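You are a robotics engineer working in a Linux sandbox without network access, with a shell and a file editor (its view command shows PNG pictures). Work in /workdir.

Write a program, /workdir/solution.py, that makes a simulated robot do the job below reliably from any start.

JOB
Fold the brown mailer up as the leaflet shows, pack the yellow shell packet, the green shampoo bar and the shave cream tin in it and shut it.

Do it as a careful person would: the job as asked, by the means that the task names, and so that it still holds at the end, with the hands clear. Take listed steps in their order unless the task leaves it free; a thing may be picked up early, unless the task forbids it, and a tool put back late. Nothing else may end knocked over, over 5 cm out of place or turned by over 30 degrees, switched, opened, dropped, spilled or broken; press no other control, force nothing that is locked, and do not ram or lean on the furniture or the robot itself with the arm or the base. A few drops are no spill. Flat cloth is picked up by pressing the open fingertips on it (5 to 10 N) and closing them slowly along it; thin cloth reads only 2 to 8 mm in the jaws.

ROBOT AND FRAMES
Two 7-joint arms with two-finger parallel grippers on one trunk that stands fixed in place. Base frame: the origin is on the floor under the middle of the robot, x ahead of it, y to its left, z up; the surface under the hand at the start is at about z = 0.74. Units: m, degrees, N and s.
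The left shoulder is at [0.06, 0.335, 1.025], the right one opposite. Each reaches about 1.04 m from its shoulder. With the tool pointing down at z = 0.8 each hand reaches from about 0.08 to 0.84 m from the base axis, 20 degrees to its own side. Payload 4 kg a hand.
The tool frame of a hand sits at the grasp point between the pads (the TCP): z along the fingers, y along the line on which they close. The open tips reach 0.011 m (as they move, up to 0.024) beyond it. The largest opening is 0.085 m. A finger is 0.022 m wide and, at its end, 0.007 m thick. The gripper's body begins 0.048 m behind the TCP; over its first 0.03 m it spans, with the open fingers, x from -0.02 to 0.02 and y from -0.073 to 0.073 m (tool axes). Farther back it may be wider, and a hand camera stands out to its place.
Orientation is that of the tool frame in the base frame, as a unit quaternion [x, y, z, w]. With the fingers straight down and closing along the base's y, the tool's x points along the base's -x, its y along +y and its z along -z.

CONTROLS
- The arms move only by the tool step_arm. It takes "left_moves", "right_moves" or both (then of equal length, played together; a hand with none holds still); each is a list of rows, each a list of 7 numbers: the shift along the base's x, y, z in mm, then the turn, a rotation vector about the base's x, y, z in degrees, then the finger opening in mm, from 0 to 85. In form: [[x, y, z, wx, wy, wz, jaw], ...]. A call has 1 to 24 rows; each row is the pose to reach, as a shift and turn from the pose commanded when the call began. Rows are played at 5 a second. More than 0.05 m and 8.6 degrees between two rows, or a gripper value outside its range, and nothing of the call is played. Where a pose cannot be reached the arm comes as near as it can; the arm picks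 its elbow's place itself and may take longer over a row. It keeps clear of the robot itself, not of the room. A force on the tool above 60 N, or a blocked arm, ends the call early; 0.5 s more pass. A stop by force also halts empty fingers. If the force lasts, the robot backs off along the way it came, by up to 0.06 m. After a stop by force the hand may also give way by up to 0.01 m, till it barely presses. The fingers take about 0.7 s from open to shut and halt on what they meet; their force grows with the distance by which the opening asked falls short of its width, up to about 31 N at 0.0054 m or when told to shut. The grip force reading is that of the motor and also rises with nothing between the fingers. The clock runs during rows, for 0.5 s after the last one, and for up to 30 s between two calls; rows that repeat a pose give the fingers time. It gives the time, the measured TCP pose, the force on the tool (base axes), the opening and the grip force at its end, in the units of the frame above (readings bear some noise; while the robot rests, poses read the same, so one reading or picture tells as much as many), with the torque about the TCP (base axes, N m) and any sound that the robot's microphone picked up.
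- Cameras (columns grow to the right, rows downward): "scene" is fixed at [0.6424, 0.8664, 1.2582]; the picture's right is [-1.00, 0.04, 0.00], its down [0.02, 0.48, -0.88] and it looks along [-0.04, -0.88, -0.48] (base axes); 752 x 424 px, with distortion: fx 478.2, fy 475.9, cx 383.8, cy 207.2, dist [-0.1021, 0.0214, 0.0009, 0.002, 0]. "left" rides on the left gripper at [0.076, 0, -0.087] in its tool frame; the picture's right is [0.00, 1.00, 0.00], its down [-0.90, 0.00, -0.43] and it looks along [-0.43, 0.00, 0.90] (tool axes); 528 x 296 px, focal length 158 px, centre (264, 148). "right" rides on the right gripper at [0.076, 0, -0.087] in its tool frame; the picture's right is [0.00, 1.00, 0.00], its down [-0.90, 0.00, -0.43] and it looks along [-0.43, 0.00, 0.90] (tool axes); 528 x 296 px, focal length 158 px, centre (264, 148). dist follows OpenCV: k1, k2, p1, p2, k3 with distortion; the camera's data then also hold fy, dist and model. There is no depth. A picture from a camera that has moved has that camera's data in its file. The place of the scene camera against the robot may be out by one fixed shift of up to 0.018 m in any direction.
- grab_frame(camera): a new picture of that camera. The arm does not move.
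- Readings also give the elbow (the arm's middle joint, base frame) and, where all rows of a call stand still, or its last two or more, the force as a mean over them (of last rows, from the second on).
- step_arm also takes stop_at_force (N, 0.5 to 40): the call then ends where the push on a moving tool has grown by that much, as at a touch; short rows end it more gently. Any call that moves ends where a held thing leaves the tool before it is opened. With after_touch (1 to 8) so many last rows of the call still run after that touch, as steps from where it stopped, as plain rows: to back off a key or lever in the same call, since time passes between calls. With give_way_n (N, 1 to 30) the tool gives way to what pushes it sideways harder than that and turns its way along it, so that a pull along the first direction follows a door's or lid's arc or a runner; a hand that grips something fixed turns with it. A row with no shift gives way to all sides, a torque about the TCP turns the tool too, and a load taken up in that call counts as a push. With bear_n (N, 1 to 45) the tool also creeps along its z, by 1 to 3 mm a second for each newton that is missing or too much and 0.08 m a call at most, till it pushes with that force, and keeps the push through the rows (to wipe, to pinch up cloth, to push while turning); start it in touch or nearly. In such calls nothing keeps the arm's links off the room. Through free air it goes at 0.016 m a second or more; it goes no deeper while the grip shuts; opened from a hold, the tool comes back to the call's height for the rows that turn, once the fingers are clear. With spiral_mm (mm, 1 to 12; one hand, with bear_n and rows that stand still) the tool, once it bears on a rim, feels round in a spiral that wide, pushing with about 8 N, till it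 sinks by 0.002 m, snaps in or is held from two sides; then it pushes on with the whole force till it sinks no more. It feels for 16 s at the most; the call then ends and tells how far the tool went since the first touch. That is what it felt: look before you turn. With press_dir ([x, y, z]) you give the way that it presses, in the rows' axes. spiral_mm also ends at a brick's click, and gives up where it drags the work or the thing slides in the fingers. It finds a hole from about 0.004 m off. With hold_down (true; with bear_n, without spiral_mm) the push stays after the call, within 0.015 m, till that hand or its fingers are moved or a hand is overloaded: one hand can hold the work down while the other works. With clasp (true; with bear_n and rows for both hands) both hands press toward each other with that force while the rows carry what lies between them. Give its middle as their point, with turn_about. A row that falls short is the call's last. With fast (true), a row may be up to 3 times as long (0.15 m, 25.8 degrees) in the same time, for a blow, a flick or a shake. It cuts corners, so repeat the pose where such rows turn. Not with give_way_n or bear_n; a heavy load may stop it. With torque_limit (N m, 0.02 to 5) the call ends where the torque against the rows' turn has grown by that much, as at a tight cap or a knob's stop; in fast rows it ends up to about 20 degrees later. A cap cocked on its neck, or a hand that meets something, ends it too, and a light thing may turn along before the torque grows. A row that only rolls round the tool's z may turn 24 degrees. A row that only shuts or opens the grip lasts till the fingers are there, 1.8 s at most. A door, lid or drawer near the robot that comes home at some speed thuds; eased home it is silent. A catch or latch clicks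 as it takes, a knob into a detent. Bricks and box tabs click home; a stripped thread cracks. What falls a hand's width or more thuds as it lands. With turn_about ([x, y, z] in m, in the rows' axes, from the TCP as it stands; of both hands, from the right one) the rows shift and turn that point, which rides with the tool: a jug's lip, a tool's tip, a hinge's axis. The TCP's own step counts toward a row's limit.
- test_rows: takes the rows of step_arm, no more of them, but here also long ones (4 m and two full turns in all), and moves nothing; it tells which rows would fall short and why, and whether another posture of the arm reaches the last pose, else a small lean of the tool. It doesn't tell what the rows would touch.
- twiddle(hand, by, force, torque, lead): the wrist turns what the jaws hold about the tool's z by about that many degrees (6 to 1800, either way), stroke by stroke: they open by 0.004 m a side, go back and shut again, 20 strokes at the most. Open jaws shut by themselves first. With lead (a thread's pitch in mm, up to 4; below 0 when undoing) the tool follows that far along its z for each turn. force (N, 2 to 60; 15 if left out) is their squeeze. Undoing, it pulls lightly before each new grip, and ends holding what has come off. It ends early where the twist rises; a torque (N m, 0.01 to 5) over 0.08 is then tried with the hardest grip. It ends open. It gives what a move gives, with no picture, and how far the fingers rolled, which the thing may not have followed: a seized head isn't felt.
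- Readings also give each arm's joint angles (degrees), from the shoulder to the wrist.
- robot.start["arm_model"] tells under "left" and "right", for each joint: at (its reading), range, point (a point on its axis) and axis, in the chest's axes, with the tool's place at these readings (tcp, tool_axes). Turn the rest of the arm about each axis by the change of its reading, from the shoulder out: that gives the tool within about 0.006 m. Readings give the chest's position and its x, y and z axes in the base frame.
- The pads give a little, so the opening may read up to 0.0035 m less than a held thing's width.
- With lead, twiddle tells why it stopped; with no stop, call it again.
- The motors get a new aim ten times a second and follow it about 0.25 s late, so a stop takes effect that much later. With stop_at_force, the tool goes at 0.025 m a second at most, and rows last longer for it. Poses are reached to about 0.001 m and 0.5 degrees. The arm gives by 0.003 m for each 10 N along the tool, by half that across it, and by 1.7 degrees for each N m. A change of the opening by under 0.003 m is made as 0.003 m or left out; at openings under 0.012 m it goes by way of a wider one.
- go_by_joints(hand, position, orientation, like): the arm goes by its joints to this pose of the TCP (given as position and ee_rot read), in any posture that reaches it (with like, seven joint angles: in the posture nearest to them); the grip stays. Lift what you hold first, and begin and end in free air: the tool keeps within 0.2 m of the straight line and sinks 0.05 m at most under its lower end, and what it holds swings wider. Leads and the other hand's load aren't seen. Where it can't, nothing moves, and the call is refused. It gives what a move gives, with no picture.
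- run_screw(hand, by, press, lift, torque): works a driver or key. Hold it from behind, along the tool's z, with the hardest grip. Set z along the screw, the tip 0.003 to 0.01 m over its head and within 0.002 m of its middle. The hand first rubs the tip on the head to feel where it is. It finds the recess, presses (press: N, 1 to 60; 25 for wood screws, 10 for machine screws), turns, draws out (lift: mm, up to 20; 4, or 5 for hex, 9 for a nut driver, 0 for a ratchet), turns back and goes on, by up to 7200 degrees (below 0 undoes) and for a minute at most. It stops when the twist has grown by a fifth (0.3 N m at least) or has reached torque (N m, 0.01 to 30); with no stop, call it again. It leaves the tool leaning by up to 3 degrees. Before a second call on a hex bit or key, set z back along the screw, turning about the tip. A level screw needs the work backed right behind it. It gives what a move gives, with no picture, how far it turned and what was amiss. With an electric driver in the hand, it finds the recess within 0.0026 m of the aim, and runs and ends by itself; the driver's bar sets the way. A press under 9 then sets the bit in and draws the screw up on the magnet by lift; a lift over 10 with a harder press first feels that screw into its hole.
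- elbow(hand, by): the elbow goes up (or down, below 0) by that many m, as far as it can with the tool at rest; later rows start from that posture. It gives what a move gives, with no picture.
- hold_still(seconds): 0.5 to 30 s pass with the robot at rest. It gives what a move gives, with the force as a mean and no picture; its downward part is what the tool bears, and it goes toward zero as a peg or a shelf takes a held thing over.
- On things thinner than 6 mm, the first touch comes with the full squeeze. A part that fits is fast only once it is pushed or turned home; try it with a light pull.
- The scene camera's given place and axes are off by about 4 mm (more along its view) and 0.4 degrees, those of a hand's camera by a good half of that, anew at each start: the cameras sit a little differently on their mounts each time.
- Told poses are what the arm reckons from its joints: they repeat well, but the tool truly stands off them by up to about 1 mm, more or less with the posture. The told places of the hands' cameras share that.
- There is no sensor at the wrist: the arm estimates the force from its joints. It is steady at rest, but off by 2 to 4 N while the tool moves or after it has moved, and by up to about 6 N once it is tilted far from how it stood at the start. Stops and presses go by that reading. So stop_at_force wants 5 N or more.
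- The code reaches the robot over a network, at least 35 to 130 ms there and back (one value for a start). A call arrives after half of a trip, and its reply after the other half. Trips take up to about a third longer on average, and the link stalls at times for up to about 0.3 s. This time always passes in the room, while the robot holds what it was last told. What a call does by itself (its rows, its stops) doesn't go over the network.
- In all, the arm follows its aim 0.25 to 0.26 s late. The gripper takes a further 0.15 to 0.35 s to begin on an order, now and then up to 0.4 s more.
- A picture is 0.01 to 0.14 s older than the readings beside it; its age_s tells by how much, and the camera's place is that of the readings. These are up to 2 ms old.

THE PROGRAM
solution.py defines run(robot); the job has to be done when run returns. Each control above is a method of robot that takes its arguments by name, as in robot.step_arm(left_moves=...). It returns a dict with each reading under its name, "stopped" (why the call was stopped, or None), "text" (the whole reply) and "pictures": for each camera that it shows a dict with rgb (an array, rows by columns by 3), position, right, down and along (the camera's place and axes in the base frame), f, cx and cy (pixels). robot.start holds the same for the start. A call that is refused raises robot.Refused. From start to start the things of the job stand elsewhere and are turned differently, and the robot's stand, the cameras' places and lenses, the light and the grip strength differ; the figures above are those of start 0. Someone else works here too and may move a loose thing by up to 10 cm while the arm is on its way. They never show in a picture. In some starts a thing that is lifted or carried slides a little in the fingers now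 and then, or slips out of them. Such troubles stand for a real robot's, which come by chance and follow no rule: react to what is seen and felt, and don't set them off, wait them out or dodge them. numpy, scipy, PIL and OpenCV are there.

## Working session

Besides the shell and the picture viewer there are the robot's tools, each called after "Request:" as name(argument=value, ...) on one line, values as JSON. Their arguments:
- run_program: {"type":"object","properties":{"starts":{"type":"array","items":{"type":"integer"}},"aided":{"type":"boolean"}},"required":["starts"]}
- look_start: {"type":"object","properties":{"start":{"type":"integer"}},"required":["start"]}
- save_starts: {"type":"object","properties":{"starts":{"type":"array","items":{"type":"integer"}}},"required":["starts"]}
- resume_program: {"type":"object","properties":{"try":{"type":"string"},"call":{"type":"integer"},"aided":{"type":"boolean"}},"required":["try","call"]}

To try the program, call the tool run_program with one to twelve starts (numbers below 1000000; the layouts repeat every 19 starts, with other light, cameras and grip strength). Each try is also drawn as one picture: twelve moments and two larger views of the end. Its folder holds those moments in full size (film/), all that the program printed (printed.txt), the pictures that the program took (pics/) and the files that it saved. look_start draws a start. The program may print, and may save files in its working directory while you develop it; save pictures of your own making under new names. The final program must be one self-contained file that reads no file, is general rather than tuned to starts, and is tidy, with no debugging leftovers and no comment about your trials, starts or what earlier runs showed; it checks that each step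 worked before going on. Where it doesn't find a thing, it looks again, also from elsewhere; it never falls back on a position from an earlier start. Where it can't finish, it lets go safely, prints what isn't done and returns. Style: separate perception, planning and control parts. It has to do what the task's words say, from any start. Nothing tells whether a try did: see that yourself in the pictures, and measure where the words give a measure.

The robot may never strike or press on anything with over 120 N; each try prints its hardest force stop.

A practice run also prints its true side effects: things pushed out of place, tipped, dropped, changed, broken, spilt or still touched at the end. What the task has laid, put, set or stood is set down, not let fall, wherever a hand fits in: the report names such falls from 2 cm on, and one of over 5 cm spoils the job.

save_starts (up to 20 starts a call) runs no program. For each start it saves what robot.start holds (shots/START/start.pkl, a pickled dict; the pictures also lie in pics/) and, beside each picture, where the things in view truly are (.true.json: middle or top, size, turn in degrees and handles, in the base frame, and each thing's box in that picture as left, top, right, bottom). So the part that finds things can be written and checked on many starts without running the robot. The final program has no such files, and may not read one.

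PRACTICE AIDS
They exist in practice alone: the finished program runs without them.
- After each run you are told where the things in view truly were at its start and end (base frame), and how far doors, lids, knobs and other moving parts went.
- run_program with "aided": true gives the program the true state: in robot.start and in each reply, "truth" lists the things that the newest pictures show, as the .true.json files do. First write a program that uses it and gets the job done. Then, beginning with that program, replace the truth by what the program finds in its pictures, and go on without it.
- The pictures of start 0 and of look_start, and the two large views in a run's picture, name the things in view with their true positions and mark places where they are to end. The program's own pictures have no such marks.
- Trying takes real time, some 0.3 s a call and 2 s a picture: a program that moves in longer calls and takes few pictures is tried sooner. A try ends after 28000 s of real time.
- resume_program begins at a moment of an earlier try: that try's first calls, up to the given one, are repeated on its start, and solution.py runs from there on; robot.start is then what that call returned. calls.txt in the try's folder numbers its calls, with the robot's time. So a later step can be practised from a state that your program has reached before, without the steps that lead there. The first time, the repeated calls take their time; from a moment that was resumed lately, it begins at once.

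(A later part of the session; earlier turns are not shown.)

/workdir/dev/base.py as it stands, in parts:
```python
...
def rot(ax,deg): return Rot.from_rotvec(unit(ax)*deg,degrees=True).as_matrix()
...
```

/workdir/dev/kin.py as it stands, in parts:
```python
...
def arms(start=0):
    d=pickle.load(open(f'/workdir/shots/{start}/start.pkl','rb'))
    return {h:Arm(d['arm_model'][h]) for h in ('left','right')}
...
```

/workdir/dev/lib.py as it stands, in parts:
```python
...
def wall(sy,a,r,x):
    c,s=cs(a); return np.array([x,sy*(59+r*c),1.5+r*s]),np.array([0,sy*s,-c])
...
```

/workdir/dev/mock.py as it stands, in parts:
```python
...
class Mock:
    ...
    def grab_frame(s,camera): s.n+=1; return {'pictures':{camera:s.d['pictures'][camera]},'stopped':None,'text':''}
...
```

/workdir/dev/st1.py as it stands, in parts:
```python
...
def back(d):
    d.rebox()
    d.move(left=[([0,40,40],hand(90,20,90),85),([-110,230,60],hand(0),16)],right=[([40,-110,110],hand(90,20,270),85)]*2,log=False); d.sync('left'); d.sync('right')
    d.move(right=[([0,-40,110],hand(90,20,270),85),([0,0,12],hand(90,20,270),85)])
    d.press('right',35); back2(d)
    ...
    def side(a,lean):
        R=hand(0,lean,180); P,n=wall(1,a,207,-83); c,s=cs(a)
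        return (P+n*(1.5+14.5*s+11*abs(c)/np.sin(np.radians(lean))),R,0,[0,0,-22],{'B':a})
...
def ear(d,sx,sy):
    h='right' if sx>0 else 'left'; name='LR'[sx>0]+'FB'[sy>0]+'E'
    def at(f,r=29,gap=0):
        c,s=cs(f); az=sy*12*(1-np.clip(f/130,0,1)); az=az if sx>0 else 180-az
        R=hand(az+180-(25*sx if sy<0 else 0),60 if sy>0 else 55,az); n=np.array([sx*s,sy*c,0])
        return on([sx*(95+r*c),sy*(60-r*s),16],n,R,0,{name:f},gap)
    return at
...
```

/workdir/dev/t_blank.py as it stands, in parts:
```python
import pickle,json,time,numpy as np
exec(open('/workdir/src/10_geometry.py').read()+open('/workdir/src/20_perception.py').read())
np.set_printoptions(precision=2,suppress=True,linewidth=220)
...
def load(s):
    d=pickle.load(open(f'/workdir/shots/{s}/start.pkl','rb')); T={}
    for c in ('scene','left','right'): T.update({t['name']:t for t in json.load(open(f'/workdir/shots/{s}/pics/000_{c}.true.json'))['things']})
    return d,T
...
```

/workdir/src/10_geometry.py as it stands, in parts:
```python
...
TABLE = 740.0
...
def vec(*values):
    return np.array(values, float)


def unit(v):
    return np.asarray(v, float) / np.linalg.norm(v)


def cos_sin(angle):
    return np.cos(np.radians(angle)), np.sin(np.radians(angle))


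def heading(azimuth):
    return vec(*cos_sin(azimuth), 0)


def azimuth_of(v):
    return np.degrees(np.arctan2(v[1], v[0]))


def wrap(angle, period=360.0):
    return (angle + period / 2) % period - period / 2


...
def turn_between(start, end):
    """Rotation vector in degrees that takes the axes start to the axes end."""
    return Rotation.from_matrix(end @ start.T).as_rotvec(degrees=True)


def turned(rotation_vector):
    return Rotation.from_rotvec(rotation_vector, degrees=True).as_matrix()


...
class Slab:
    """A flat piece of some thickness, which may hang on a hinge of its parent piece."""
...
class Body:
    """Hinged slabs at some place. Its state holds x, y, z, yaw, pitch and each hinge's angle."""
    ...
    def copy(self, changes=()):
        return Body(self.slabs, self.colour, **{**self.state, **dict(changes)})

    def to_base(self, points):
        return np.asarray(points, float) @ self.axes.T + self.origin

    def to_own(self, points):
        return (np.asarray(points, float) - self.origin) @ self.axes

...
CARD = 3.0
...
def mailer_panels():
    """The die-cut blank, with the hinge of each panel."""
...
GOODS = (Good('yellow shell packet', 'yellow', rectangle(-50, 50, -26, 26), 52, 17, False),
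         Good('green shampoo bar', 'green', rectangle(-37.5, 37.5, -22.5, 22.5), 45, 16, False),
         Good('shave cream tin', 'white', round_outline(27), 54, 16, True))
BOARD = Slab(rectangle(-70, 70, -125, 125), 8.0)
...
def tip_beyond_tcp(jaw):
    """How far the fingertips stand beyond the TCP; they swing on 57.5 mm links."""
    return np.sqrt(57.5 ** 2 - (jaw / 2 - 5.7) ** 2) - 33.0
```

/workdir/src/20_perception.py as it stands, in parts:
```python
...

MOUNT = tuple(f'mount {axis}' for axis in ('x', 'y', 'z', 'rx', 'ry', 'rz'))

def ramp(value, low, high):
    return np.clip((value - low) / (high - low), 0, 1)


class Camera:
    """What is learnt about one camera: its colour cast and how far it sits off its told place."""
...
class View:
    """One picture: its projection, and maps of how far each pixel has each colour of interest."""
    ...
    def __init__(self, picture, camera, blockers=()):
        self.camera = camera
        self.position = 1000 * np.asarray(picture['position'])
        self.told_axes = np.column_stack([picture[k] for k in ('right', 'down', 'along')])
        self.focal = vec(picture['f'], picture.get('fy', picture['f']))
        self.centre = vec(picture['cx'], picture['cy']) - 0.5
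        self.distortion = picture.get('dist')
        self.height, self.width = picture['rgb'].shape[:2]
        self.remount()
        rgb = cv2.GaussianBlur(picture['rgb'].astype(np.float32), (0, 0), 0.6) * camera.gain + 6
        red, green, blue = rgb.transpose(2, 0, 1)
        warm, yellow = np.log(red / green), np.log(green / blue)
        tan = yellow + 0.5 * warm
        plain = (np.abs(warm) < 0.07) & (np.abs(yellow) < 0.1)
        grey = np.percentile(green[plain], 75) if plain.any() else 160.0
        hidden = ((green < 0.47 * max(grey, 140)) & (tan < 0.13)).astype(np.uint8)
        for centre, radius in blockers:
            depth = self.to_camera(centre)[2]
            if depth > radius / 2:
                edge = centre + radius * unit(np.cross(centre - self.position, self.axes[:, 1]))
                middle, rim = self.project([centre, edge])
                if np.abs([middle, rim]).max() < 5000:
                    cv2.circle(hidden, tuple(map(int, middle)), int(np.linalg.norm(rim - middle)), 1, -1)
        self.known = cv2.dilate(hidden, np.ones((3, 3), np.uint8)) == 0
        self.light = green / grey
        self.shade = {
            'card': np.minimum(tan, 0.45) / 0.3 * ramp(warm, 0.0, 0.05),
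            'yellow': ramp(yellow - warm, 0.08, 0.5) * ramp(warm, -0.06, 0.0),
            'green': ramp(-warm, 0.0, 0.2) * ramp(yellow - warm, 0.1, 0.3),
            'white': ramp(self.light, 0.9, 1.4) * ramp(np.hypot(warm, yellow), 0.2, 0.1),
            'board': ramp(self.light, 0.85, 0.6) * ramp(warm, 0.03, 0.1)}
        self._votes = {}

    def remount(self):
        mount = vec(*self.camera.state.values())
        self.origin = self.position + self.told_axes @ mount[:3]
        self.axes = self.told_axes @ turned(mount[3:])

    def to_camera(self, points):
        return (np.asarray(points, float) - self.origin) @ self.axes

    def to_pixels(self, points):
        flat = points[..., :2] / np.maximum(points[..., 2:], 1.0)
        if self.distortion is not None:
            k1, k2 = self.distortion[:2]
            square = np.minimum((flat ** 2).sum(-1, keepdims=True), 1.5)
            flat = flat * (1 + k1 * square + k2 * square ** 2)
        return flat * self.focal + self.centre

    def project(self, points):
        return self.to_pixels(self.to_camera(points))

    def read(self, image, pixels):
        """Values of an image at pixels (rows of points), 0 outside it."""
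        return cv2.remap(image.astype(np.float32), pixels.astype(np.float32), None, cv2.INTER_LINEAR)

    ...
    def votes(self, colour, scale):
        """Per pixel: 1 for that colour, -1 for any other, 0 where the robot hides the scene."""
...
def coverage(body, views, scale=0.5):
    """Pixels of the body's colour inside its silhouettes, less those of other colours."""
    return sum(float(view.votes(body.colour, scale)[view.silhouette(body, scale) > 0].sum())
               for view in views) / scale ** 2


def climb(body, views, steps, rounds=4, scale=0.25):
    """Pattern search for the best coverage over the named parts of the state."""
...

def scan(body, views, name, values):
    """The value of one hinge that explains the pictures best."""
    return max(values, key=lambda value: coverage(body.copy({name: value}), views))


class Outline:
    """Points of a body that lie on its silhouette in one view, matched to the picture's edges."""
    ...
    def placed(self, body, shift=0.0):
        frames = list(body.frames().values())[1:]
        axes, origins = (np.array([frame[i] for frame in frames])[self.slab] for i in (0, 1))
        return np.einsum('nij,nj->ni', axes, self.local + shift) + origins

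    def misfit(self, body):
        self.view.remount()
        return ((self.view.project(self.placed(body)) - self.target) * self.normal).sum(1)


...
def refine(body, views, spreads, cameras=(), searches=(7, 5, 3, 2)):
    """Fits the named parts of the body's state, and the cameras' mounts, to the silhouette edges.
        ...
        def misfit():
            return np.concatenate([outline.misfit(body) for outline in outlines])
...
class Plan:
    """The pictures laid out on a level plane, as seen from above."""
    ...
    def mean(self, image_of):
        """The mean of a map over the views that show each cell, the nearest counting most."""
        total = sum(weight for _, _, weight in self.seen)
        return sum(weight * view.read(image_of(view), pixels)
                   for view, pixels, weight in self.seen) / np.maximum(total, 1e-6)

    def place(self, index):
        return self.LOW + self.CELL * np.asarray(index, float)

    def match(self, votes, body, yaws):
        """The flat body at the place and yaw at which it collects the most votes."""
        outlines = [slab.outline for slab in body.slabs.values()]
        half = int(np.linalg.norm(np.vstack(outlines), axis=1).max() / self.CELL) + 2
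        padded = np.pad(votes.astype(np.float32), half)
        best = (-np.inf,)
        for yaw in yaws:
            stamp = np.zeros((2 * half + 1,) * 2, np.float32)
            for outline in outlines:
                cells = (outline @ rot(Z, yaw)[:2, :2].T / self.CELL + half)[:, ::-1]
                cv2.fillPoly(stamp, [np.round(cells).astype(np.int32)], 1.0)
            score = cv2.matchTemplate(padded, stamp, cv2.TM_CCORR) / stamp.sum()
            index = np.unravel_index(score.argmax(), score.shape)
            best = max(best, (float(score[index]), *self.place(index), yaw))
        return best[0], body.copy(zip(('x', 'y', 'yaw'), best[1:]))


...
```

```bash
cd /workdir; cat > src/30_planning.py <<'E'


# ======================================================================================
# Planning: fingertip paths in the mailer's frame. sx is -1 for its left side and 1 for its
# right, sy is -1 for its front and 1 for its back.
# ======================================================================================

# point is the place of the middle between the fingertips, shifted by offset along the tool's axes.
Pose = namedtuple('Pose', 'point axes jaw offset', defaults=(vec(0, 0, 0),))
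# Poses that are passed in one go, with so many mm and degrees to a row.
Stroke = namedtuple('Stroke', 'poses speed turn', defaults=(40, 8))

HALF = CARD / 2
RIM = 74.0
ABOVE_RIM = 105.0
ARM_POSTURE = [0, 30, -30, 85, 20, 70, -30]


def at(x, y, z, axes, jaw=0):
    return Pose(vec(x, y, z), axes, jaw)


def shifted(pose, x, y, z):
    return pose._replace(point=pose.point + vec(x, y, z))


def outward(sx):
    return 90 - 90 * sx


def tool_axes(fingers, camera):
    return np.column_stack([camera, np.cross(fingers, camera), fingers])


def down(camera, lean=0, toward=0):
    """Fingers down with the camera at one azimuth, the wrist then leaned toward another."""
    return rot(heading(toward + 90), lean) @ tool_axes(-Z, heading(camera))


def slanted(camera, *wrist):
    """As down, with the wrist in a given direction from the fingertips."""
    return down(camera, np.degrees(np.arccos(unit(wrist)[2])), azimuth_of(wrist))


def standoff(axes, normal, fingers=(-1, 1)):
    """How far the ends of the shut fingers stand out from their middle against a face's normal."""
    corners = [(x, finger * y, z) for x in (-PAD_HALF, PAD_HALF) for finger in fingers
               for y, z in ((0, 0), (PAD, 0), (FINGER, -6.5))]
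    return (-(corners @ axes.T) @ normal).max()


def against(point, normal, axes, gap=0.0):
    """Shut fingers on the face of a panel whose middle plane passes the point."""
    return Pose(point + normal * (HALF + gap + standoff(axes, normal)), axes, 0)


def finger_against(point, normal, axes, finger, jaw, gap=0.0):
    """One finger of an open hand on the face of a panel; finger is its sign along the tool's y."""
    tip = point + normal * (HALF + gap + standoff(axes, normal, [finger]))
    return Pose(tip, axes, jaw, Y * finger * jaw / 2)


def finger_toward(axes, direction):
    return 1 if axes[:, 1] @ direction > 0 else -1


def end_wall(sy, angle, radius, x):
    """A point of the front or back wall at a fold angle, and the normal of its outer face."""
    c, s = cos_sin(angle)
    return vec(x, sy * (FLOOR_Y + radius * c), HALF + radius * s), vec(0, sy * s, -c)


def side_wall(sx, angle, radius, y=0):
    c, s = cos_sin(angle)
    return vec(sx * (FLOOR_X + radius * c), y, HALF + radius * s), vec(sx * s, 0, -c)


def lid_plane(angle):
    """The lid's hinge, the direction along the lid and its inner normal, at a fold angle."""
    c, s = cos_sin(angle)
    return vec(0, 60, 72.5), vec(0, -s, c), vec(0, -c, -s)


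def tuck_flap(lid, tuck, radius, x):
    hinge, along, _ = lid_plane(lid)
    _, flap, inner = lid_plane(lid + tuck)
    return hinge + along * LID + flap * radius + X * x, -inner


def clearance(mailer, board):
    """The least distance on the table between the mailer and the board."""
    frames = mailer.frames()
    points = np.vstack([slab.samples @ frames[name][0].T + frames[name][1] for name, slab in mailer.slabs.items()])
    beyond = np.abs(board.to_own(points)[:, :2]) - BOARD.outline.max(0)
    return (np.linalg.norm(np.maximum(beyond, 0), axis=1) + np.minimum(beyond.max(1), 0)).min()


def work_place(mailer, board, table_edge):
    """Square to the robot, where both hands reach all flaps and have room beside the board."""
    flat = mailer.copy(dict.fromkeys(mailer.slabs, 0.0))
    x = np.clip(table_edge + 200, 440, 485)
    y = next((y for y in range(150, 340, 5) if clearance(flat.copy({'x': x, 'y': y, 'yaw': -90}), board) > 34), 340)
    return vec(x, y, -90)


def slide_route(mailer, goal, board):
    """Places (x, y, yaw) through which the mailer slides to the goal without sweeping the board."""
    start = vec(*(mailer.state[name] for name in PLACE))
    change = vec(*(goal - start)[:2], wrap(goal[2] - start[2]))

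    def route(bulge):
        return [start + change * t + Y * bulge * np.sin(np.pi * t) ** 0.5 for t in np.linspace(0, 1, 9)[1:-1]]

    def room(bulge):
        return min(clearance(mailer.copy(zip(PLACE, place)), board) for place in route(bulge))
    bulge = next((bulge for bulge in range(0, 100, 10) if room(bulge) > 18), 100)
    return route(bulge) + [start + change]


def pry(edge, azimuth, side, radius, jaw, overlap, roll, advance=0):
    """Gets a fingertip under the edge of a flap that lies flat on the table.

    One fingertip is pressed against the edge and lifts it by friction as the hand rolls over the
    other, which lies toward side. A small turn puts that other one into the gap, and the hand
    leans back over it. Returns the pose over the edge and the strokes from there.
    """
    normal, edge, span = heading(azimuth), vec(*edge, 0), jaw + PAD
    upright, swing = down(azimuth + 180), np.degrees(2.6 / span)
    lifter = vec(PAD_HALF, -finger_toward(upright, side) * span / 2, 0)
    wedge = vec(PAD_HALF, -lifter[1], -span * np.tan(np.radians(roll)))
    corners = np.array([(x, y, 0) for x in (-PAD_HALF, PAD_HALF) for y in (-jaw / 2 - PAD, jaw / 2 + PAD)])

    def axes(yaw, rolled, lean):
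        return (rot(np.cross(Z, normal), lean) @ rot(np.cross(Z, side), rolled)
                @ rot(np.cross(side, normal), yaw) @ upright)

    def skimming(tool, offset):
        return -((corners - offset) @ tool.T)[:, 2].min()

    def lifted(depth, z):
        return edge - normal * (depth + radius - np.sqrt(radius ** 2 - z ** 2)) + Z * z
    level = axes(swing, 0, 0)
    push = [Pose(edge + normal * gap, level, jaw, lifter) for gap in (4, -overlap)]
    lift = []
    for t in np.linspace(0, 1, 7):
        tool = axes(swing, roll * t, 5 * t * t)
        lift.append(Pose(lifted(overlap + advance * t, skimming(tool, lifter)), tool, jaw, lifter))
    tool = axes(0, roll, 5)
    gap = lift[-1].point + tool @ (wedge - lifter)
    swap = [lift[-1]._replace(axes=tool), Pose(gap - normal * advance / 4, axes(-swing, roll, 7), jaw, wedge)]
    lean = []
    for t in np.linspace(0, 1, 7)[1:]:
        tool = axes(-1.5 * swing, roll * (1 - t), 7 + 28 * t)
        z = max(gap[2], 0.5 + skimming(tool, wedge))
        lean.append(Pose(lifted(overlap * (1 - t / 2) + 1.25 * advance, z) + side * span, tool, jaw, wedge))
    ready = Pose(edge + normal * 6 + Z * 5, level, jaw, lifter)
    return ready, [Stroke(push, 4), Stroke(lift, 3, 1.5), Stroke(swap, 40, 2), Stroke(lean, 40, 4)]


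def raise_front(overlap):
    """From flat to 60 degrees."""
    ready, strokes = pry((18, -FLOOR_Y - WALL), 270, X, WALL, 30, overlap, 12)
    under, axes = strokes[-1].poses[-1], down(90, 38, 270)
    poses = [Pose(under.point + vec(0, 3, 6), axes, 0, vec(PAD_HALF, 0, under.offset[2] - 3))]
    for angle in (30, 40, 52):
        point, normal = end_wall(-1, angle, WALL, 45)
        poses.append(Pose(point + normal * HALF, axes, 0, vec(PAD_HALF, 0, -13)))
    return ready, strokes + [Stroke(poses + [push_front(60)])]


def push_front(angle):
    return against(*end_wall(-1, angle, 60, 30), down(90, max(30, 44 - angle / 10), 270))


def carry_back(angle, lean=70):
    """The back wall and lid at an angle, with the tuck flap's left edge lying on the fingers."""
    point, normal = end_wall(1, angle, 207, -TUCK_X)
    c, s = cos_sin(angle)
    thickness = FINGER * s + PAD_HALF * abs(c) / cos_sin(lean)[1]
    return Pose(point + normal * (HALF + thickness), down(0, lean, 180), 0, -22 * Z)


def raise_back(overlap):
    """From flat to 50 degrees."""
    ready, strokes = pry((-TUCK_X, 283), 180, -Y, 1e4, 20, overlap, 13, advance=4)
    return ready, strokes + [Stroke([carry_back(12, 50), carry_back(22, 60), carry_back(35, 68), carry_back(50)], 40, 5)]


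def push_end(sy, angle, x=None, radius=60):
    """The left hand on the outside of the front or back wall."""
    axes, middle = (slanted(0, -0.35, 0.42, 0.84), 0) if sy > 0 else (slanted(0, -0.5, -0.2, 0.84), -20)
    return against(*end_wall(sy, angle, radius, middle if x is None else x), axes)


def push_ear(sx, sy, angle, gap=0):
    """A hand that reaches in low from the side, on the outer face of an ear."""
    c, s = cos_sin(angle)
    wrist = outward(sx) + sx * sy * 12 * (1 - np.clip(angle / 130, 0, 1))
    axes = down(wrist + 180, 60, wrist) if sy > 0 else down(wrist + 180 - 25 * sx, 55, wrist)
    return against(vec(sx * (EAR_X + 29 * c), sy * (60 - 29 * s), 16), vec(sx * s, sy * c, 0), axes, gap)


def push_side(sx, angle, radius):
    return against(*side_wall(sx, angle, radius), down(outward(sx) + 180, 45, outward(sx)))


def raise_side(sx, overlap):
    """From flat to 55 degrees."""
    length = CHAIN_END - FLOOR_X
    ready, strokes = pry((sx * CHAIN_END, -11), outward(sx), Y, length, 15, overlap, 17, advance=2)
    poses = []
    for angle, depth in ((12, 12), (20, 16), (32, 18), (45, 20)):
        point, normal = side_wall(sx, angle, length)
        poses.append(Pose(point + normal * HALF, down(outward(sx) + 180, 45, outward(sx)), 0, vec(PAD_HALF, 0, -depth)))
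    return ready, strokes + [Stroke(poses + [push_side(sx, 55, 120)], 40, 5)]


ROLL_Y = -8
WALL_FACE = FLOOR_X + 2.5


def astride(sx, lean=0):
    """Jaws across a side wall, with the camera tipped away from the lid."""
    return rot(X, 18) @ down(90, lean, outward(sx))


def roll_over(sx):
    """One finger rolls the inner wall over and down while the other keeps the side wall upright."""
    def rolled(angle, radius, lean, jaw=None):
        (c, s), (strip_c, strip_s) = cos_sin(angle), cos_sin(min(angle, 90))
        point = vec(sx * (FLOOR_X - STRIP * strip_s - radius * s), ROLL_Y, HALF + WALL + STRIP * strip_c + radius * c)
        axes, normal = astride(sx, lean), vec(sx * c, 0, s)
        finger = finger_toward(axes, -sx * X)
        if jaw is None:
            jaw = (WALL_FACE - sx * finger_against(point, normal, axes, finger, 0).point[0]) / cos_sin(lean)[0]
        return finger_against(point, normal, axes, finger, jaw)
    climb_up = [against(*side_wall(sx, 90, 90, ROLL_Y), down(outward(sx) + 180, 40, outward(sx))),
                against(*side_wall(sx, 90, 95, ROLL_Y), astride(sx, 35))]
    over = ((0, 16, 35, 15), (25, 16, 35, 22), (50, 15, 30, 29), (75, 15, 25, 31), (95, 15, 20), (110, 16, 15))
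    into = ((122, 22, 10), (132, 32, 5), (142, 45, 0), (152, 54, 0))
    return [Stroke(climb_up), Stroke([rolled(*step) for step in over], 6), Stroke([rolled(*step) for step in into], 6)]


def pinch_wall(sx, z, jaw, span=None):
    """Jaws on both faces of a side wall, placed as if the outer one touched at the opening span."""
    return at(sx * (WALL_FACE - (span or jaw) / 2), ROLL_Y, z, astride(sx), jaw)


def lock_tabs(sx):
    """Pinches the double wall low down, so that the tabs slide along the floor into their slots."""
    return [Stroke([pinch_wall(sx, 14, 36), pinch_wall(sx, 10, 30)], 4),
            Stroke([pinch_wall(sx, 10, 24)] + [pinch_wall(sx, 11, 20)] * 2, 4),
            Stroke([pinch_wall(sx, 11, 14, 16)] * 3, 4),
            Stroke([pinch_wall(sx, 11, 0, 12)] * 6, 4)]


def grasp_axes(good, body, mailer):
    """Jaws across the good's width, with the camera on the side from which it enters the mailer."""
    return down(270 if good.round else (body.state['yaw'] - mailer.state['yaw'] - 120) % 180 + 120)


def grip_tuck(lid, angle, reach, jaw):
    """The left hand level beside the lid, its jaws across the tuck flap."""
    return Pose(tuck_flap(lid, angle, 35, -reach)[0], rot(X, lid + angle) @ tool_axes(X, -Z), jaw)


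def fold_wing(sx, lid):
    """The front finger swings the wing round, then both pinch it against the lid.

    Returns the pose to start from, the strokes up to the pinch and the way out.
    """
    axes, jaw = down(outward(sx), 65, outward(sx)), 46
    hinge, along, inner = lid_plane(lid)
    root, front = hinge + along * 48 + X * sx * LID_X, finger_toward(axes, -Y)

    def swung(angle, gap=0):
        c, s = cos_sin(angle)
        return finger_against(root + 38 * (X * sx * c + inner * s), X * sx * s - inner * c, axes, front, jaw, gap)

    def pinched(depth, opening, slack=0):
        return Pose(root - X * sx * depth - inner * (HALF + slack), axes, opening, -Y * front * opening / 2)
    strokes = [Stroke([swung(angle) for angle in range(0, 91, 15)], 8),
               Stroke([pinched(15, jaw, 7), pinched(30, jaw - 4, 3)], 8),
               Stroke([pinched(32, opening) for opening in (32, 22, 16, 12, 12)])]
    way_out = [pinched(32, 20), pinched(30, 40, 3)] + [pinched(depth, jaw, 7) for depth in (30, 10, -15, -80)]
    return swung(0, 15), strokes, Stroke(way_out, 15)


def shut_lid(lid, tuck):
    """One fingertip on the lid and one on the tuck flap steer the flap in behind the front wall.

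    Returns the pose to start from and the strokes from there.
    """
    x, axes = 10, down(0, 12, 0)

    def on_tuck(lid_angle, tuck_angle, radius, gap=0, jaw=62):
        point, normal = tuck_flap(lid_angle, tuck_angle, radius, x)
        return Pose(point + normal * (HALF + gap) + Y * jaw / 2, axes, jaw, X * PAD_HALF)

    def on_both(lid_angle, tuck_angle, setback, radius, gap=0):
        hinge, along, inner = lid_plane(lid_angle)
        rear = hinge + along * (LID - setback) - inner * HALF + X * x
        point, normal = tuck_flap(lid_angle, tuck_angle, radius, x)
        front = point + normal * (HALF + gap)
        span = rear - front
        return Pose((rear + front) / 2, rot(X, azimuth_of(span[1:])) @ axes, np.linalg.norm(span), X * PAD_HALF)
    return on_tuck(lid, tuck, 33, 15), [
        Stroke([on_tuck(lid, tuck, 33), on_tuck(0, 85, 35), on_tuck(6, 102, 36)], 8),
        Stroke([on_both(12, 102, 14, 36), on_both(22, 104, 20, 37)], 8),
        Stroke([on_both(35, 108, 26, 38), on_both(48, 113, 30, 38)], 8),
        Stroke([on_both(56, 113, 30, 38), on_both(64, 112, 30, 36)], 5),
        Stroke([on_both(70, 107, 30, 32), on_both(74, 100, 28, 28, 8)], 5),
        Stroke([on_both(82, 95, 25, 18, 20), on_both(88, 90, 22, 8, 30)], 5)]
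E
cat > src/40_control.py <<'E'


# ======================================================================================
# Control
# ======================================================================================

class Failure(Exception):
    """A step did not work."""


class Dropped(Failure):
    """What the fingers carried has left them."""


Tool = namedtuple('Tool', 'position axes jaw')


def between(start, end, speed, turn):
    """How many rows lie between two tool poses."""
    length = max(np.linalg.norm(end.position - start.position) / speed,
                 np.linalg.norm(turn_between(start.axes, end.axes)) / turn)
    return max(1, int(np.ceil(length - 1e-6)))


def blend(start, end, count):
    rotation = turn_between(start.axes, end.axes)
    return [Tool(start.position + t * (end.position - start.position), turned(t * rotation) @ start.axes,
                 start.jaw + t * (end.jaw - start.jaw)) for t in np.arange(1, count + 1) / count]


class Arm:
    """One arm's kinematics, to foresee where its elbow goes and to know what it hides."""

    def __init__(self, model, chest, side):
        self.side = side
        self.zero, self.range = np.array(model['at']), np.array(model['range'])
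        self.points, self.tcp = (1000 * (np.array(model[key]) + chest) for key in ('point', 'tcp'))
        self.joint_axes = np.array([unit(axis) for axis in model['axis']])
        self.tool = Rotation.from_matrix(np.array(model['tool_axes']).T).as_matrix()

    def forward(self, joints):
        """The TCP, the tool's axes, a point on each joint and the Jacobian (lengths in 0.3 m)."""
        axes, origin, points, directions = np.eye(3), np.zeros(3), [], []
        for point, axis, angle in zip(self.points, self.joint_axes, joints - self.zero):
            points.append(axes @ point + origin)
            directions.append(axes @ axis)
            step = rot(axis, angle)
            axes, origin = axes @ step, origin + axes @ (point - step @ point)
        tcp, points, directions = axes @ self.tcp + origin, np.array(points), np.array(directions)
        return tcp, axes @ self.tool, points, np.hstack([np.cross(directions, tcp - points) / 300, directions]).T

    def follow(self, joints, position, axes):
        """The joints after the shortest way to a tool pose."""
        for _ in range(8):
            tcp, tool, _, jacobian = self.forward(joints)
            error = np.r_[np.degrees((position - tcp) / 300), turn_between(tool, axes)]
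            if np.linalg.norm(error) < 0.05:
                break
            step = jacobian.T @ np.linalg.solve(jacobian @ jacobian.T + 1e-4 * np.eye(6), error)
            joints = np.clip(joints + step * min(1, 12 / np.abs(step).max()), *self.range.T)
        return joints

    def raised(self, joints):
        """The joints with the elbow at its highest and the tool where it is."""
        position, axes = self.forward(joints)[:2]
        for _ in range(40):
            _, _, points, jacobian = self.forward(joints)
            idle = np.linalg.svd(jacobian)[2][-1]
            rise = idle[:3] @ np.cross(jacobian[3:, :3].T, points[3] - points[:3])[:, 2]
            if abs(rise) < 6:
                break
            joints = self.follow(joints + idle * np.clip(rise / 10, -4, 4), position, axes)
        return joints

    def elbow_strays(self, joints):
        """Whether the elbow hangs far out to the side or in by the trunk, though it could be higher."""
        points = self.forward(joints)[2]
        shoulder, elbow, wrist = points[[1, 3, 5]]
        out = -self.side * elbow[1] - max(abs(shoulder[1]), -self.side * wrist[1])
        inward = self.side * unit(np.cross(Z, wrist - shoulder)) @ (elbow - shoulder)
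        astray = out > (50 if self.side > 0 else 150) or (inward > 170 and abs(elbow[1]) < 200)
        return astray and np.linalg.norm(self.forward(self.raised(joints))[2][3] - elbow) > 60


class Hands:
    """Moves the two hands along poses given in some body's frame, and keeps the last readings."""

    ROWS = 24

    def __init__(self, robot):
        self.robot, self.reading = robot, robot.start
        chest = np.array(robot.start['chest position'])
        self.arms = {hand: Arm(robot.start['arm_model'][hand], chest, sx) for sx, hand in SIDE.items()}
        self.aim = {hand: self.measured(hand, min(self.width(hand), 85)) for hand in self.arms}
        self.clicks = 0
        self.carrying = False

    def call(self, name, **arguments):
        self.reading = getattr(self.robot, name)(**arguments)
        self.clicks += sum(heard.count('click') for heard in re.findall(r'heard:.*', self.reading['text']))

    def measured(self, hand, jaw):
        return Tool(1000 * np.array(self.reading[f'{hand}_position']),
                    Rotation.from_quat(self.reading[f'{hand}_ee_rot']).as_matrix(), jaw)

    def width(self, hand):
        return 1000 * self.reading[f'{hand}_gripper_width']

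    def force(self, hand):
        return np.array(self.reading[f'{hand}_wrist_force'])

    def joints(self, hand):
        return np.array(self.reading[f'{hand}_joint angles'], float)

    def pose(self, frame, hand):
        """The pose last asked of a hand."""
        position, axes, jaw = self.aim[hand]
        return Pose(frame.to_own(position + axes[:, 2] * tip_beyond_tcp(jaw)), frame.axes.T @ axes, jaw)

    def tip(self, frame, hand):
        """Where the fingertips are."""
        position, axes, width = self.measured(hand, self.width(hand))
        return frame.to_own(position + axes[:, 2] * tip_beyond_tcp(width))

    def picture(self, hand):
        return self.robot.grab_frame(camera=hand)['pictures'][hand]

    def bulk(self, hand):
        """Balls (centre, radius) that cover a hand and its forearm."""
        position, axes, jaw = self.measured(hand, self.width(hand))
        parts = [(0, y * (jaw / 2 + 7), z, 16) for y in (-1, 1) for z in (-15, 8)]
        parts += [(0, y * (jaw / 2 + 12), -45, 27) for y in (-1, 1)] + [(82, 0, -103, 28), (50, 0, -155, 55)]
        parts += [(0, 0, z, 55) for z in range(-90, -340, -50)]
        points = self.arms[hand].forward(self.joints(hand))[2]
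        return ([(position + axes @ part[:3], part[3]) for part in np.array(parts, float)]
                + [(point, 58) for point in np.linspace(points[3], points[5], 7)])

    @staticmethod
    def tool(frame, pose):
        axes = frame.axes @ pose.axes
        return Tool(frame.to_base(pose.point) - axes @ (pose.offset + Z * tip_beyond_tcp(pose.jaw)), axes, pose.jaw)

    def move(self, frame, paths, speed=40, turn=8, **options):
        """Takes the hands through their lists of poses in step. Tells whether a touch ended it."""
        rows, last = {hand: [] for hand in paths}, dict(self.aim)
        for index in range(max(map(len, paths.values()))):
            goals = {hand: self.tool(frame, poses[min(index, len(poses) - 1)]) for hand, poses in paths.items()}
            count = max(between(last[hand], goal, speed, turn) for hand, goal in goals.items())
            for hand, goal in goals.items():
                rows[hand] += blend(last[hand], goal, count)
            last = goals
        return self.play(rows, options)

    def travel(self, frame, paths, speed=40):
        """A move that ends at rest in free air, where the aim is brought in line with the readings."""
        length = max(map(len, paths.values())) + 2
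        self.move(frame, {hand: poses + poses[-1:] * (length - len(poses)) for hand, poses in paths.items()}, speed)
        for hand in paths:
            self.aim[hand] = self.measured(hand, self.aim[hand].jaw)

    def play(self, rows, options):
        """Sends rows in calls of the length allowed, and goes on where a flap's slip stopped one."""
        stalls = 0
        while any(rows.values()):
            count = min(self.ROWS, *map(len, rows.values()))
            if not options:
                count = self.mind_elbows(rows, count)
            moves = {f'{hand}_moves': [self.row(hand, tool) for tool in tools[:count]] for hand, tools in rows.items()}
            self.call('step_arm', **moves, **options)
            stop, text = self.reading['stopped'], self.reading['text']
            slipped = bool(stop) and 'left the tool' in stop
            if stop:
                row = re.search(r'row (\d+)', text)
                count = int(np.clip(int(row.group(1)) - (2 if slipped else 0), 0, count)) if row else 0
            for hand, tools in rows.items():
                self.aim[hand] = tools[count - 1] if count else self.aim[hand]
                if stop or options or 'out of reach' in text:
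                    position, axes, jaw = self.measured(hand, self.aim[hand].jaw)
                    give = (axes.T @ self.force(hand)) * (0.15, 0.15, 0.3) * ('bear_n' in options)
                    self.aim[hand] = Tool(position - axes @ give, axes, jaw)
            if 'out of reach' in text:
                raise Failure('a pose is out of reach')
            if slipped and self.carrying:
                raise Dropped('it slipped out of the fingers')
            if stop and not slipped and 'stop_at_force' in options:
                return True
            stalls += bool(stop)
            if stop and (not slipped or stalls > 6):
                raise Failure(f'the arm was stopped: {stop}')
            rows = {hand: tools[count:] for hand, tools in rows.items()}
            if slipped and any(rows.values()):
                gap = max(between(self.aim[hand], tools[0], 45, 8.3) for hand, tools in rows.items())
                rows = {hand: blend(self.aim[hand], tools[0], gap) + tools[1:] for hand, tools in rows.items()}
        return False

    def row(self, hand, tool):
        aim = self.aim[hand]
        return np.r_[tool.position - aim.position, turn_between(aim.axes, tool.axes), np.clip(tool.jaw, 0, 85)].tolist()

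    def mind_elbows(self, rows, count):
        """How many rows can be played before an elbow strays; one about to stray is raised first."""
        def safe_rows(hand):
            arm, joints = self.arms[hand], self.joints(hand)
            for index, tool in enumerate(rows[hand][:count]):
                joints = arm.follow(joints, tool.position, tool.axes)
                if arm.elbow_strays(joints):
                    return index
            return count
        for hand in rows:
            safe = safe_rows(hand)
            if safe == 0:
                self.call('elbow', hand=hand, by=0.4)
                safe = safe_rows(hand)
            count = min(count, max(safe, 1))
        return count

    def take_posture(self, frame, hand, pose):
        tool = self.tool(frame, pose._replace(jaw=self.aim[hand].jaw))
        self.call('go_by_joints', hand=hand, position=(tool.position / 1000).tolist(),
                  orientation=Rotation.from_matrix(tool.axes).as_quat().tolist(), like=ARM_POSTURE)
        self.aim[hand] = tool

    def bear(self, frame, hand, force, rows, direction=-Z, **options):
        """Pushes with a force for so many rows."""
        self.move(frame, {hand: [self.pose(frame, hand)] * rows}, bear_n=force,
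                  press_dir=(frame.axes @ unit(direction)).tolist(), **options)

    def touch_down(self, frame, hand, depth):
        return self.move(frame, {hand: [shifted(self.pose(frame, hand), 0, 0, -depth)]}, stop_at_force=6)

    def hold_down(self, frame, hand, force):
        """Presses on what lies under the fingertips and stays so, without pushing it sideways."""
        unloaded = self.force(hand)
        if not self.touch_down(frame, hand, 30):
            raise Failure('there is nothing under the fingertips')
        self.bear(frame, hand, force, 3, hold_down=True)
        ease = (frame.axes.T @ (self.force(hand) - unloaded)) * (0.6, 0.8, 0)
        poses = [shifted(self.pose(frame, hand), *(share * ease)) for share in (0.5, 1, 1, 1)]
        self.move(frame, {hand: poses}, bear_n=force, press_dir=[0, 0, -1], hold_down=True)

    def wait(self, seconds):
        self.call('hold_still', seconds=seconds)
E
```

```text
(no output)
```

```bash
cd /workdir; python3 - <<'E'
import re
p='src/20_perception.py'; s=open(p).read()
a=s.index("        hidden = ((green < 0.47"); b=s.index("        self.light = green / grey")
s=s[:a]+"""        dark = (green < 0.47 * max(grey, 140)) & (cv2.blur(tan, (3, 3)) < 0.13)
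        self.known = ~self.robot_mask(dark, blockers)
"""+s[b:]
s=s.replace("""            'green': ramp(-warm, 0.0, 0.2) * ramp(yellow - warm, 0.1, 0.3),
            'white': ramp(self.light, 0.9, 1.4) * ramp(np.hypot(warm, yellow), 0.2, 0.1),
""","""            'green': ramp(-warm, 0.0, 0.2) * ramp(yellow, 0.04, 0.14),
            'white': cv2.morphologyEx(ramp(self.light, 0.7, 1.5) * ramp(np.hypot(warm, yellow), 0.2, 0.1),
                                      cv2.MORPH_CLOSE, np.ones((5, 5), np.uint8)),
""")
s=s.replace("""    def remount(self):""","""    def robot_mask(self, dark, blockers):
        \"\"\"Where the robot hides the scene: the balls given, and what is dark and joins them or the gripper.\"\"\"
        blocked = np.zeros(dark.shape, np.uint8)
        for centre, radius in blockers:
            ball = self.to_camera(centre) + radius * BALL
            pixels = self.to_pixels(ball[ball[:, 2] > self.NEAR])
            if len(pixels) > 2:
                cv2.fillConvexPoly(blocked, cv2.convexHull(np.round(pixels).astype(np.int32)), 1)
        labels = cv2.connectedComponents(blocked | dark)[1]
        robot = np.isin(labels, np.union1d(labels[-1], labels[blocked > 0])) & (labels > 0)
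        return cv2.dilate(robot.astype(np.uint8), np.ones((3, 3), np.uint8)) > 0

    def remount(self):""",1)
s=s.replace("""MOUNT = tuple(""","""BALL = np.array([rot(Z, turn) @ rot(Y, tilt) @ X for turn in range(0, 360, 30) for tilt in range(-75, 90, 30)])
MOUNT = tuple(""")
s=s.replace("""        self.distortion = picture.get('dist')
""","").replace("""        flat = points[..., :2] / np.maximum(points[..., 2:], 1.0)
        if self.distortion is not None:
            k1, k2 = self.distortion[:2]
            square = np.minimum((flat ** 2).sum(-1, keepdims=True), 1.5)
            flat = flat * (1 + k1 * square + k2 * square ** 2)
        return flat * self.focal + self.centre
""","""        return points[..., :2] / np.maximum(points[..., 2:], 1.0) * self.focal + self.centre
""").replace("self.focal = vec(picture['f'], picture.get('fy', picture['f']))","self.focal = picture['f']")
a=s.index("    def match(self, votes, body, yaws):")
s=s[:a]+'''    def distance(self, point):
        return np.linalg.norm(self.points[..., :2] - point[:2], axis=-1)

    def match(self, image, body, yaws, allowed=True):
        """The flat body where the image is brightest in it and darkest around it, and that contrast."""
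        outlines = [slab.outline for slab in body.slabs.values()]
        half = int(np.linalg.norm(np.vstack(outlines), axis=1).max() / self.CELL) + 6
        padded = np.pad(image.astype(np.float32), half)
        best = (-np.inf,)
        for yaw in yaws:
            stamp = np.zeros((2 * half + 1,) * 2, np.float32)
            for outline in outlines:
                cells = (outline @ rot(Z, yaw)[:2, :2].T / self.CELL + half)[:, ::-1]
                cv2.fillPoly(stamp, [np.round(cells).astype(np.int32)], 1.0)
            ring = cv2.dilate(stamp, np.ones((9, 9), np.uint8)) - cv2.dilate(stamp, np.ones((3, 3), np.uint8))
            score = cv2.matchTemplate(padded, stamp / stamp.sum() - ring / ring.sum(), cv2.TM_CCORR) * allowed
            index = np.unravel_index(score.argmax(), score.shape)
            best = max(best, (float(score[index]), *self.place(index), yaw))
        return best[0], body.copy(zip(PLACE, best[1:]))


PLACE = {'x': 15, 'y': 15, 'yaw': 8}


def find_blank(views):
    plan = Plan(views, TABLE + CARD)
    card = plan.mean(lambda view: view.votes('card', 1)) / 2
    contrast, blank = plan.match(card, Body(mailer_panels(), 'card'), range(-180, 180, 4))
    fit = refine(blank, views, PLACE)
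    return fit.body if contrast > 0.35 and fit.agreement > 0.4 else None


def hinge_range(name):
    low, high = (-60, 110) if 'ear' in name else (-20, 100) if name == 'lid' else (0, 125)
    return np.arange(low, high + 1, 6.0)


def track_mailer(mailer, views, expected):
    """Fits the mailer anew. expected names the hinges that were worked on and their likely angles."""
    def fitted(body):
        for name, angle in expected.items():
            body = body.copy({name: scan(body, views, name, hinge_range(name), angle)})
        free = {name: 5 for name in body.slabs if body.state[name] or name in expected}
        return refine(body, views, {**PLACE, **free})
    mailer = mailer.copy(expected)
    fit = fitted(mailer)
    if fit.agreement < 0.5:
        offsets = np.arange(-120, 121, 30)
        moved = [mailer.copy({'x': mailer.state['x'] + x, 'y': mailer.state['y'] + y}) for x in offsets for y in offsets]
        moved.sort(key=lambda body: -coverage(body, views, 0.25))
        found = max((climb(body, views, {'x': 16, 'y': 16, 'yaw': 12}) for body in moved[:3]), key=lambda best: best[0])
        fit = max(fit, fitted(found[1]), key=lambda candidate: candidate.count)
    return fit


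def find_table_edge(views):
    """The x at which the dark floor gives way to the table top."""
    plan = Plan(views, TABLE)
    light = plan.mean(lambda view: np.minimum(view.light, 1.0))
    card = plan.mean(lambda view: view.votes('card', 1)) > 0
    step = (light[4:] - light[:-4]) * (light[:-4] > 0.05) * ~card[4:]
    ahead = plan.points[2:-2, 0, 0]
    return ahead[np.argmax(np.clip(step, 0, 0.3)[:, np.abs(plan.points[0, :, 1]) < 400].sum(1) * (ahead < 480))]


def good_body(good, **state):
    return Body({'good': Slab(good.outline, good.height)}, good.colour, **state)


def find_good(good, views, floor, near=None, radius=0.0, rise=0.01):
    """A good that lies flat within rise of the height floor, and within radius of near if that is given."""
    plan = Plan(views, floor + good.height)
    image = plan.mean(lambda view: view.shade[good.colour])
    yaws = [0] if good.round else range(-90, 90, 6)
    contrast, body = plan.match(image, good_body(good, z=floor), yaws, near is None or plan.distance(near) < radius)
    fit = refine(body, views, {'x': 10, 'y': 10, 'z': rise, 'yaw': 0.01 if good.round else 10}, searches=(5, 3, 2))
    return fit.body if contrast > 0.25 and fit.agreement > 0.5 and fit.count >= 10 else None


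def find_board(views):
    """The dark board under the coloured goods, which count as part of it."""
    floor = TABLE + BOARD.thickness
    lying = [body for body in (find_good(good, views, floor) for good in GOODS[:2]) if body]
    if not lying:
        return None
    plan = Plan(views, floor)
    image = plan.mean(lambda view: np.max([view.shade[colour] for colour in ('board', 'yellow', 'green')], 0))
    contrast, board = plan.match(image, Body({'board': BOARD}, 'board'), range(-90, 90, 3),
                                 plan.distance(lying[-1].origin) < 120)
    return board if contrast > 0.3 else None
'''
s=s.replace('''def scan(body, views, name, values):
    """The value of one hinge that explains the pictures best."""
    return max(values, key=lambda value: coverage(body.copy({name: value}), views))''','''def scan(body, views, name, angles, expected):
    """The angle of one hinge that explains the pictures best; the expected one where they do not tell."""
    return max([expected, *angles], key=lambda angle: coverage(body.copy({name: angle}), views)
               - 4 * min(abs(angle - expected), 30))''')
open(p,'w').write(s)
p='src/40_control.py'; s=open(p).read()
a=s.index("    def bulk(self, hand):"); b=s.index("    @staticmethod")
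s=s[:a]+'''    def blockers(self, hand):
        """Balls (centre, radius) that cover what of the robot may show in a hand's camera."""
        balls = []
        for name, arm in self.arms.items():
            position, axes, jaw = self.measured(name, self.width(name))
            parts = [(0, y * (jaw / 2 + 6), tip_beyond_tcp(jaw) - z, 15) for y in (-1, 1) for z in (8, 26)]
            if name != hand:
                parts += [(0, y * (jaw / 2 + 12), -45, 27) for y in (-1, 1)] + [(82, 0, -103, 28), (50, 0, -155, 55)]
                parts += [(0, 0, z, 55) for z in range(-100, -360, -50)]
                elbow, _, wrist = arm.forward(self.joints(name))[2][3:6]
                balls += [(point, 60) for point in np.linspace(elbow, wrist, 7)]
            balls += [(position + axes @ part[:3], part[3]) for part in np.array(parts)]
        return balls

'''+s[b:]
open(p,'w').write(s)
E
cat > dev/t_goods.py <<'E'
from t_blank import *
res={}
for s in range(19):
    d,T=load(s); t0=time.time()
    V=[View(d['pictures'][c],Camera(d['pictures'][c])) for c in ('left','right')]
    b=find_blank(V); g=refine(b,V,PLACE,[v.camera for v in V]); b=g.body
    o=Outline(b,V[0],2); e=o.misfit(b)
    scale=np.linalg.norm(V[0].project(o.placed(b,np.array([1,0,0.])))-V[0].project(o.placed(b)),axis=1)
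    for p,ee,f,sc in zip(o.local,e,o.found,scale):
        if f and abs(ee)<1.5: res.setdefault((int(abs(p[0])//40),int(p[1]//40)),[]).append(-ee/sc)
    bd=find_board(V); out=[s]
    def err(b,n,per):
        if b is None: return None
        t=T.get(n)
        return t and np.r_[b.origin[:2]-np.array(t['centre'][:2])*1000,wrap(b.state['yaw']-t['yaw'],per)].round().astype(int)
    out.append(err(bd,'brown goods board',180))
    for gd in GOODS: out.append(err(find_good(gd,V,748,bd and bd.origin,200),gd.name,.01 if gd.round else 180))
    print(*out,f'{time.time()-t0:.1f}')
print(' '.join(f'{k}{np.mean(res[k]):+.1f}' for k in sorted(res) if len(res[k])>20))
E
cd dev; python3 t_goods.py
```

```text
0 [-4  2 -1] [-3 -2 -1] [-3  0  0] [-3  0  0] 1.5
1 [2 2 2] [-1  0 -1] [ 1  0 -1] None 1.4
2 [-3 -2 -2] [-1  0 -1] [ 0 -2 -2] [ 0 -1  0] 1.4
3 [ 2  2 -2] [3 1 0] [1 0 0] None 1.4
4 [ 1  2 -1] [0 0 0] [1 0 0] None 1.4
5 [-2  3  1] [ 1 -2  0] [2 0 0] None 1.4
6 [-1  2  2] [-1 -3  0] [ 1 -2  0] [ 0 -1  0] 1.4
7 [-2  3  1] [0 1 0] [ 2  1 -1] [12  3  0] 1.4
8 [-2  2  0] [-1 -2  0] [ 0 -2 -1] [0 0 0] 1.4
9 [ 0  2 -2] [ 0  1 -1] [ 1 -1 -1] [2 1 0] 1.3
10 [3 2 2] [2 1 1] [3 1 0] [4 4 0] 1.4
11 [-2  0  0] [-1 -2  1] [-1  0  1] None 1.3
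12 [-5  3  3] [-2  0  0] [-1  1  0] [-1  2  0] 1.4
13 [-1  2  3] [-1  2 -1] [2 1 0] [-1  1  0] 1.4
14 None [0 4 0] [0 1 0] [1 4 0] 1.4
15 [-2  4  0] [-3  1  0] [-2  2 -1] [0 3 0] 1.5
16 [-3  2  1] [ 0  1 -1] [ 0 -1 -1] [-1  2  0] 1.4
17 [2 6 2] [2 1 0] [1 2 0] [1 5 0] 1.4
18 [-1 -1  0] [-3 -2  0] [-1 -2  0] [ 4 -3  0] 1.4
(0, -4)-0.4 (0, -3)-0.2 (0, 7)+0.4 (1, -4)+0.1 (1, 7)-0.1 (2, -4)+0.3 (2, 3)-0.4 (2, 5)+0.3 (2, 6)-0.3 (2, 7)-0.6 (3, -4)+0.0 (3, -3)-0.0 (3, -2)+0.1 (3, 1)+0.1 (3, 2)-0.1 (3, 3)-0.7 (3, 4)-1.1 (3, 5)-0.4 (4, -2)+0.7 (4, 1)+0.5 (5, -2)+0.4 (5, 1)+0.2 (6, -2)-0.4 (6, -1)-0.2 (6, 0)-0.2 (6, 1)-0.3
```

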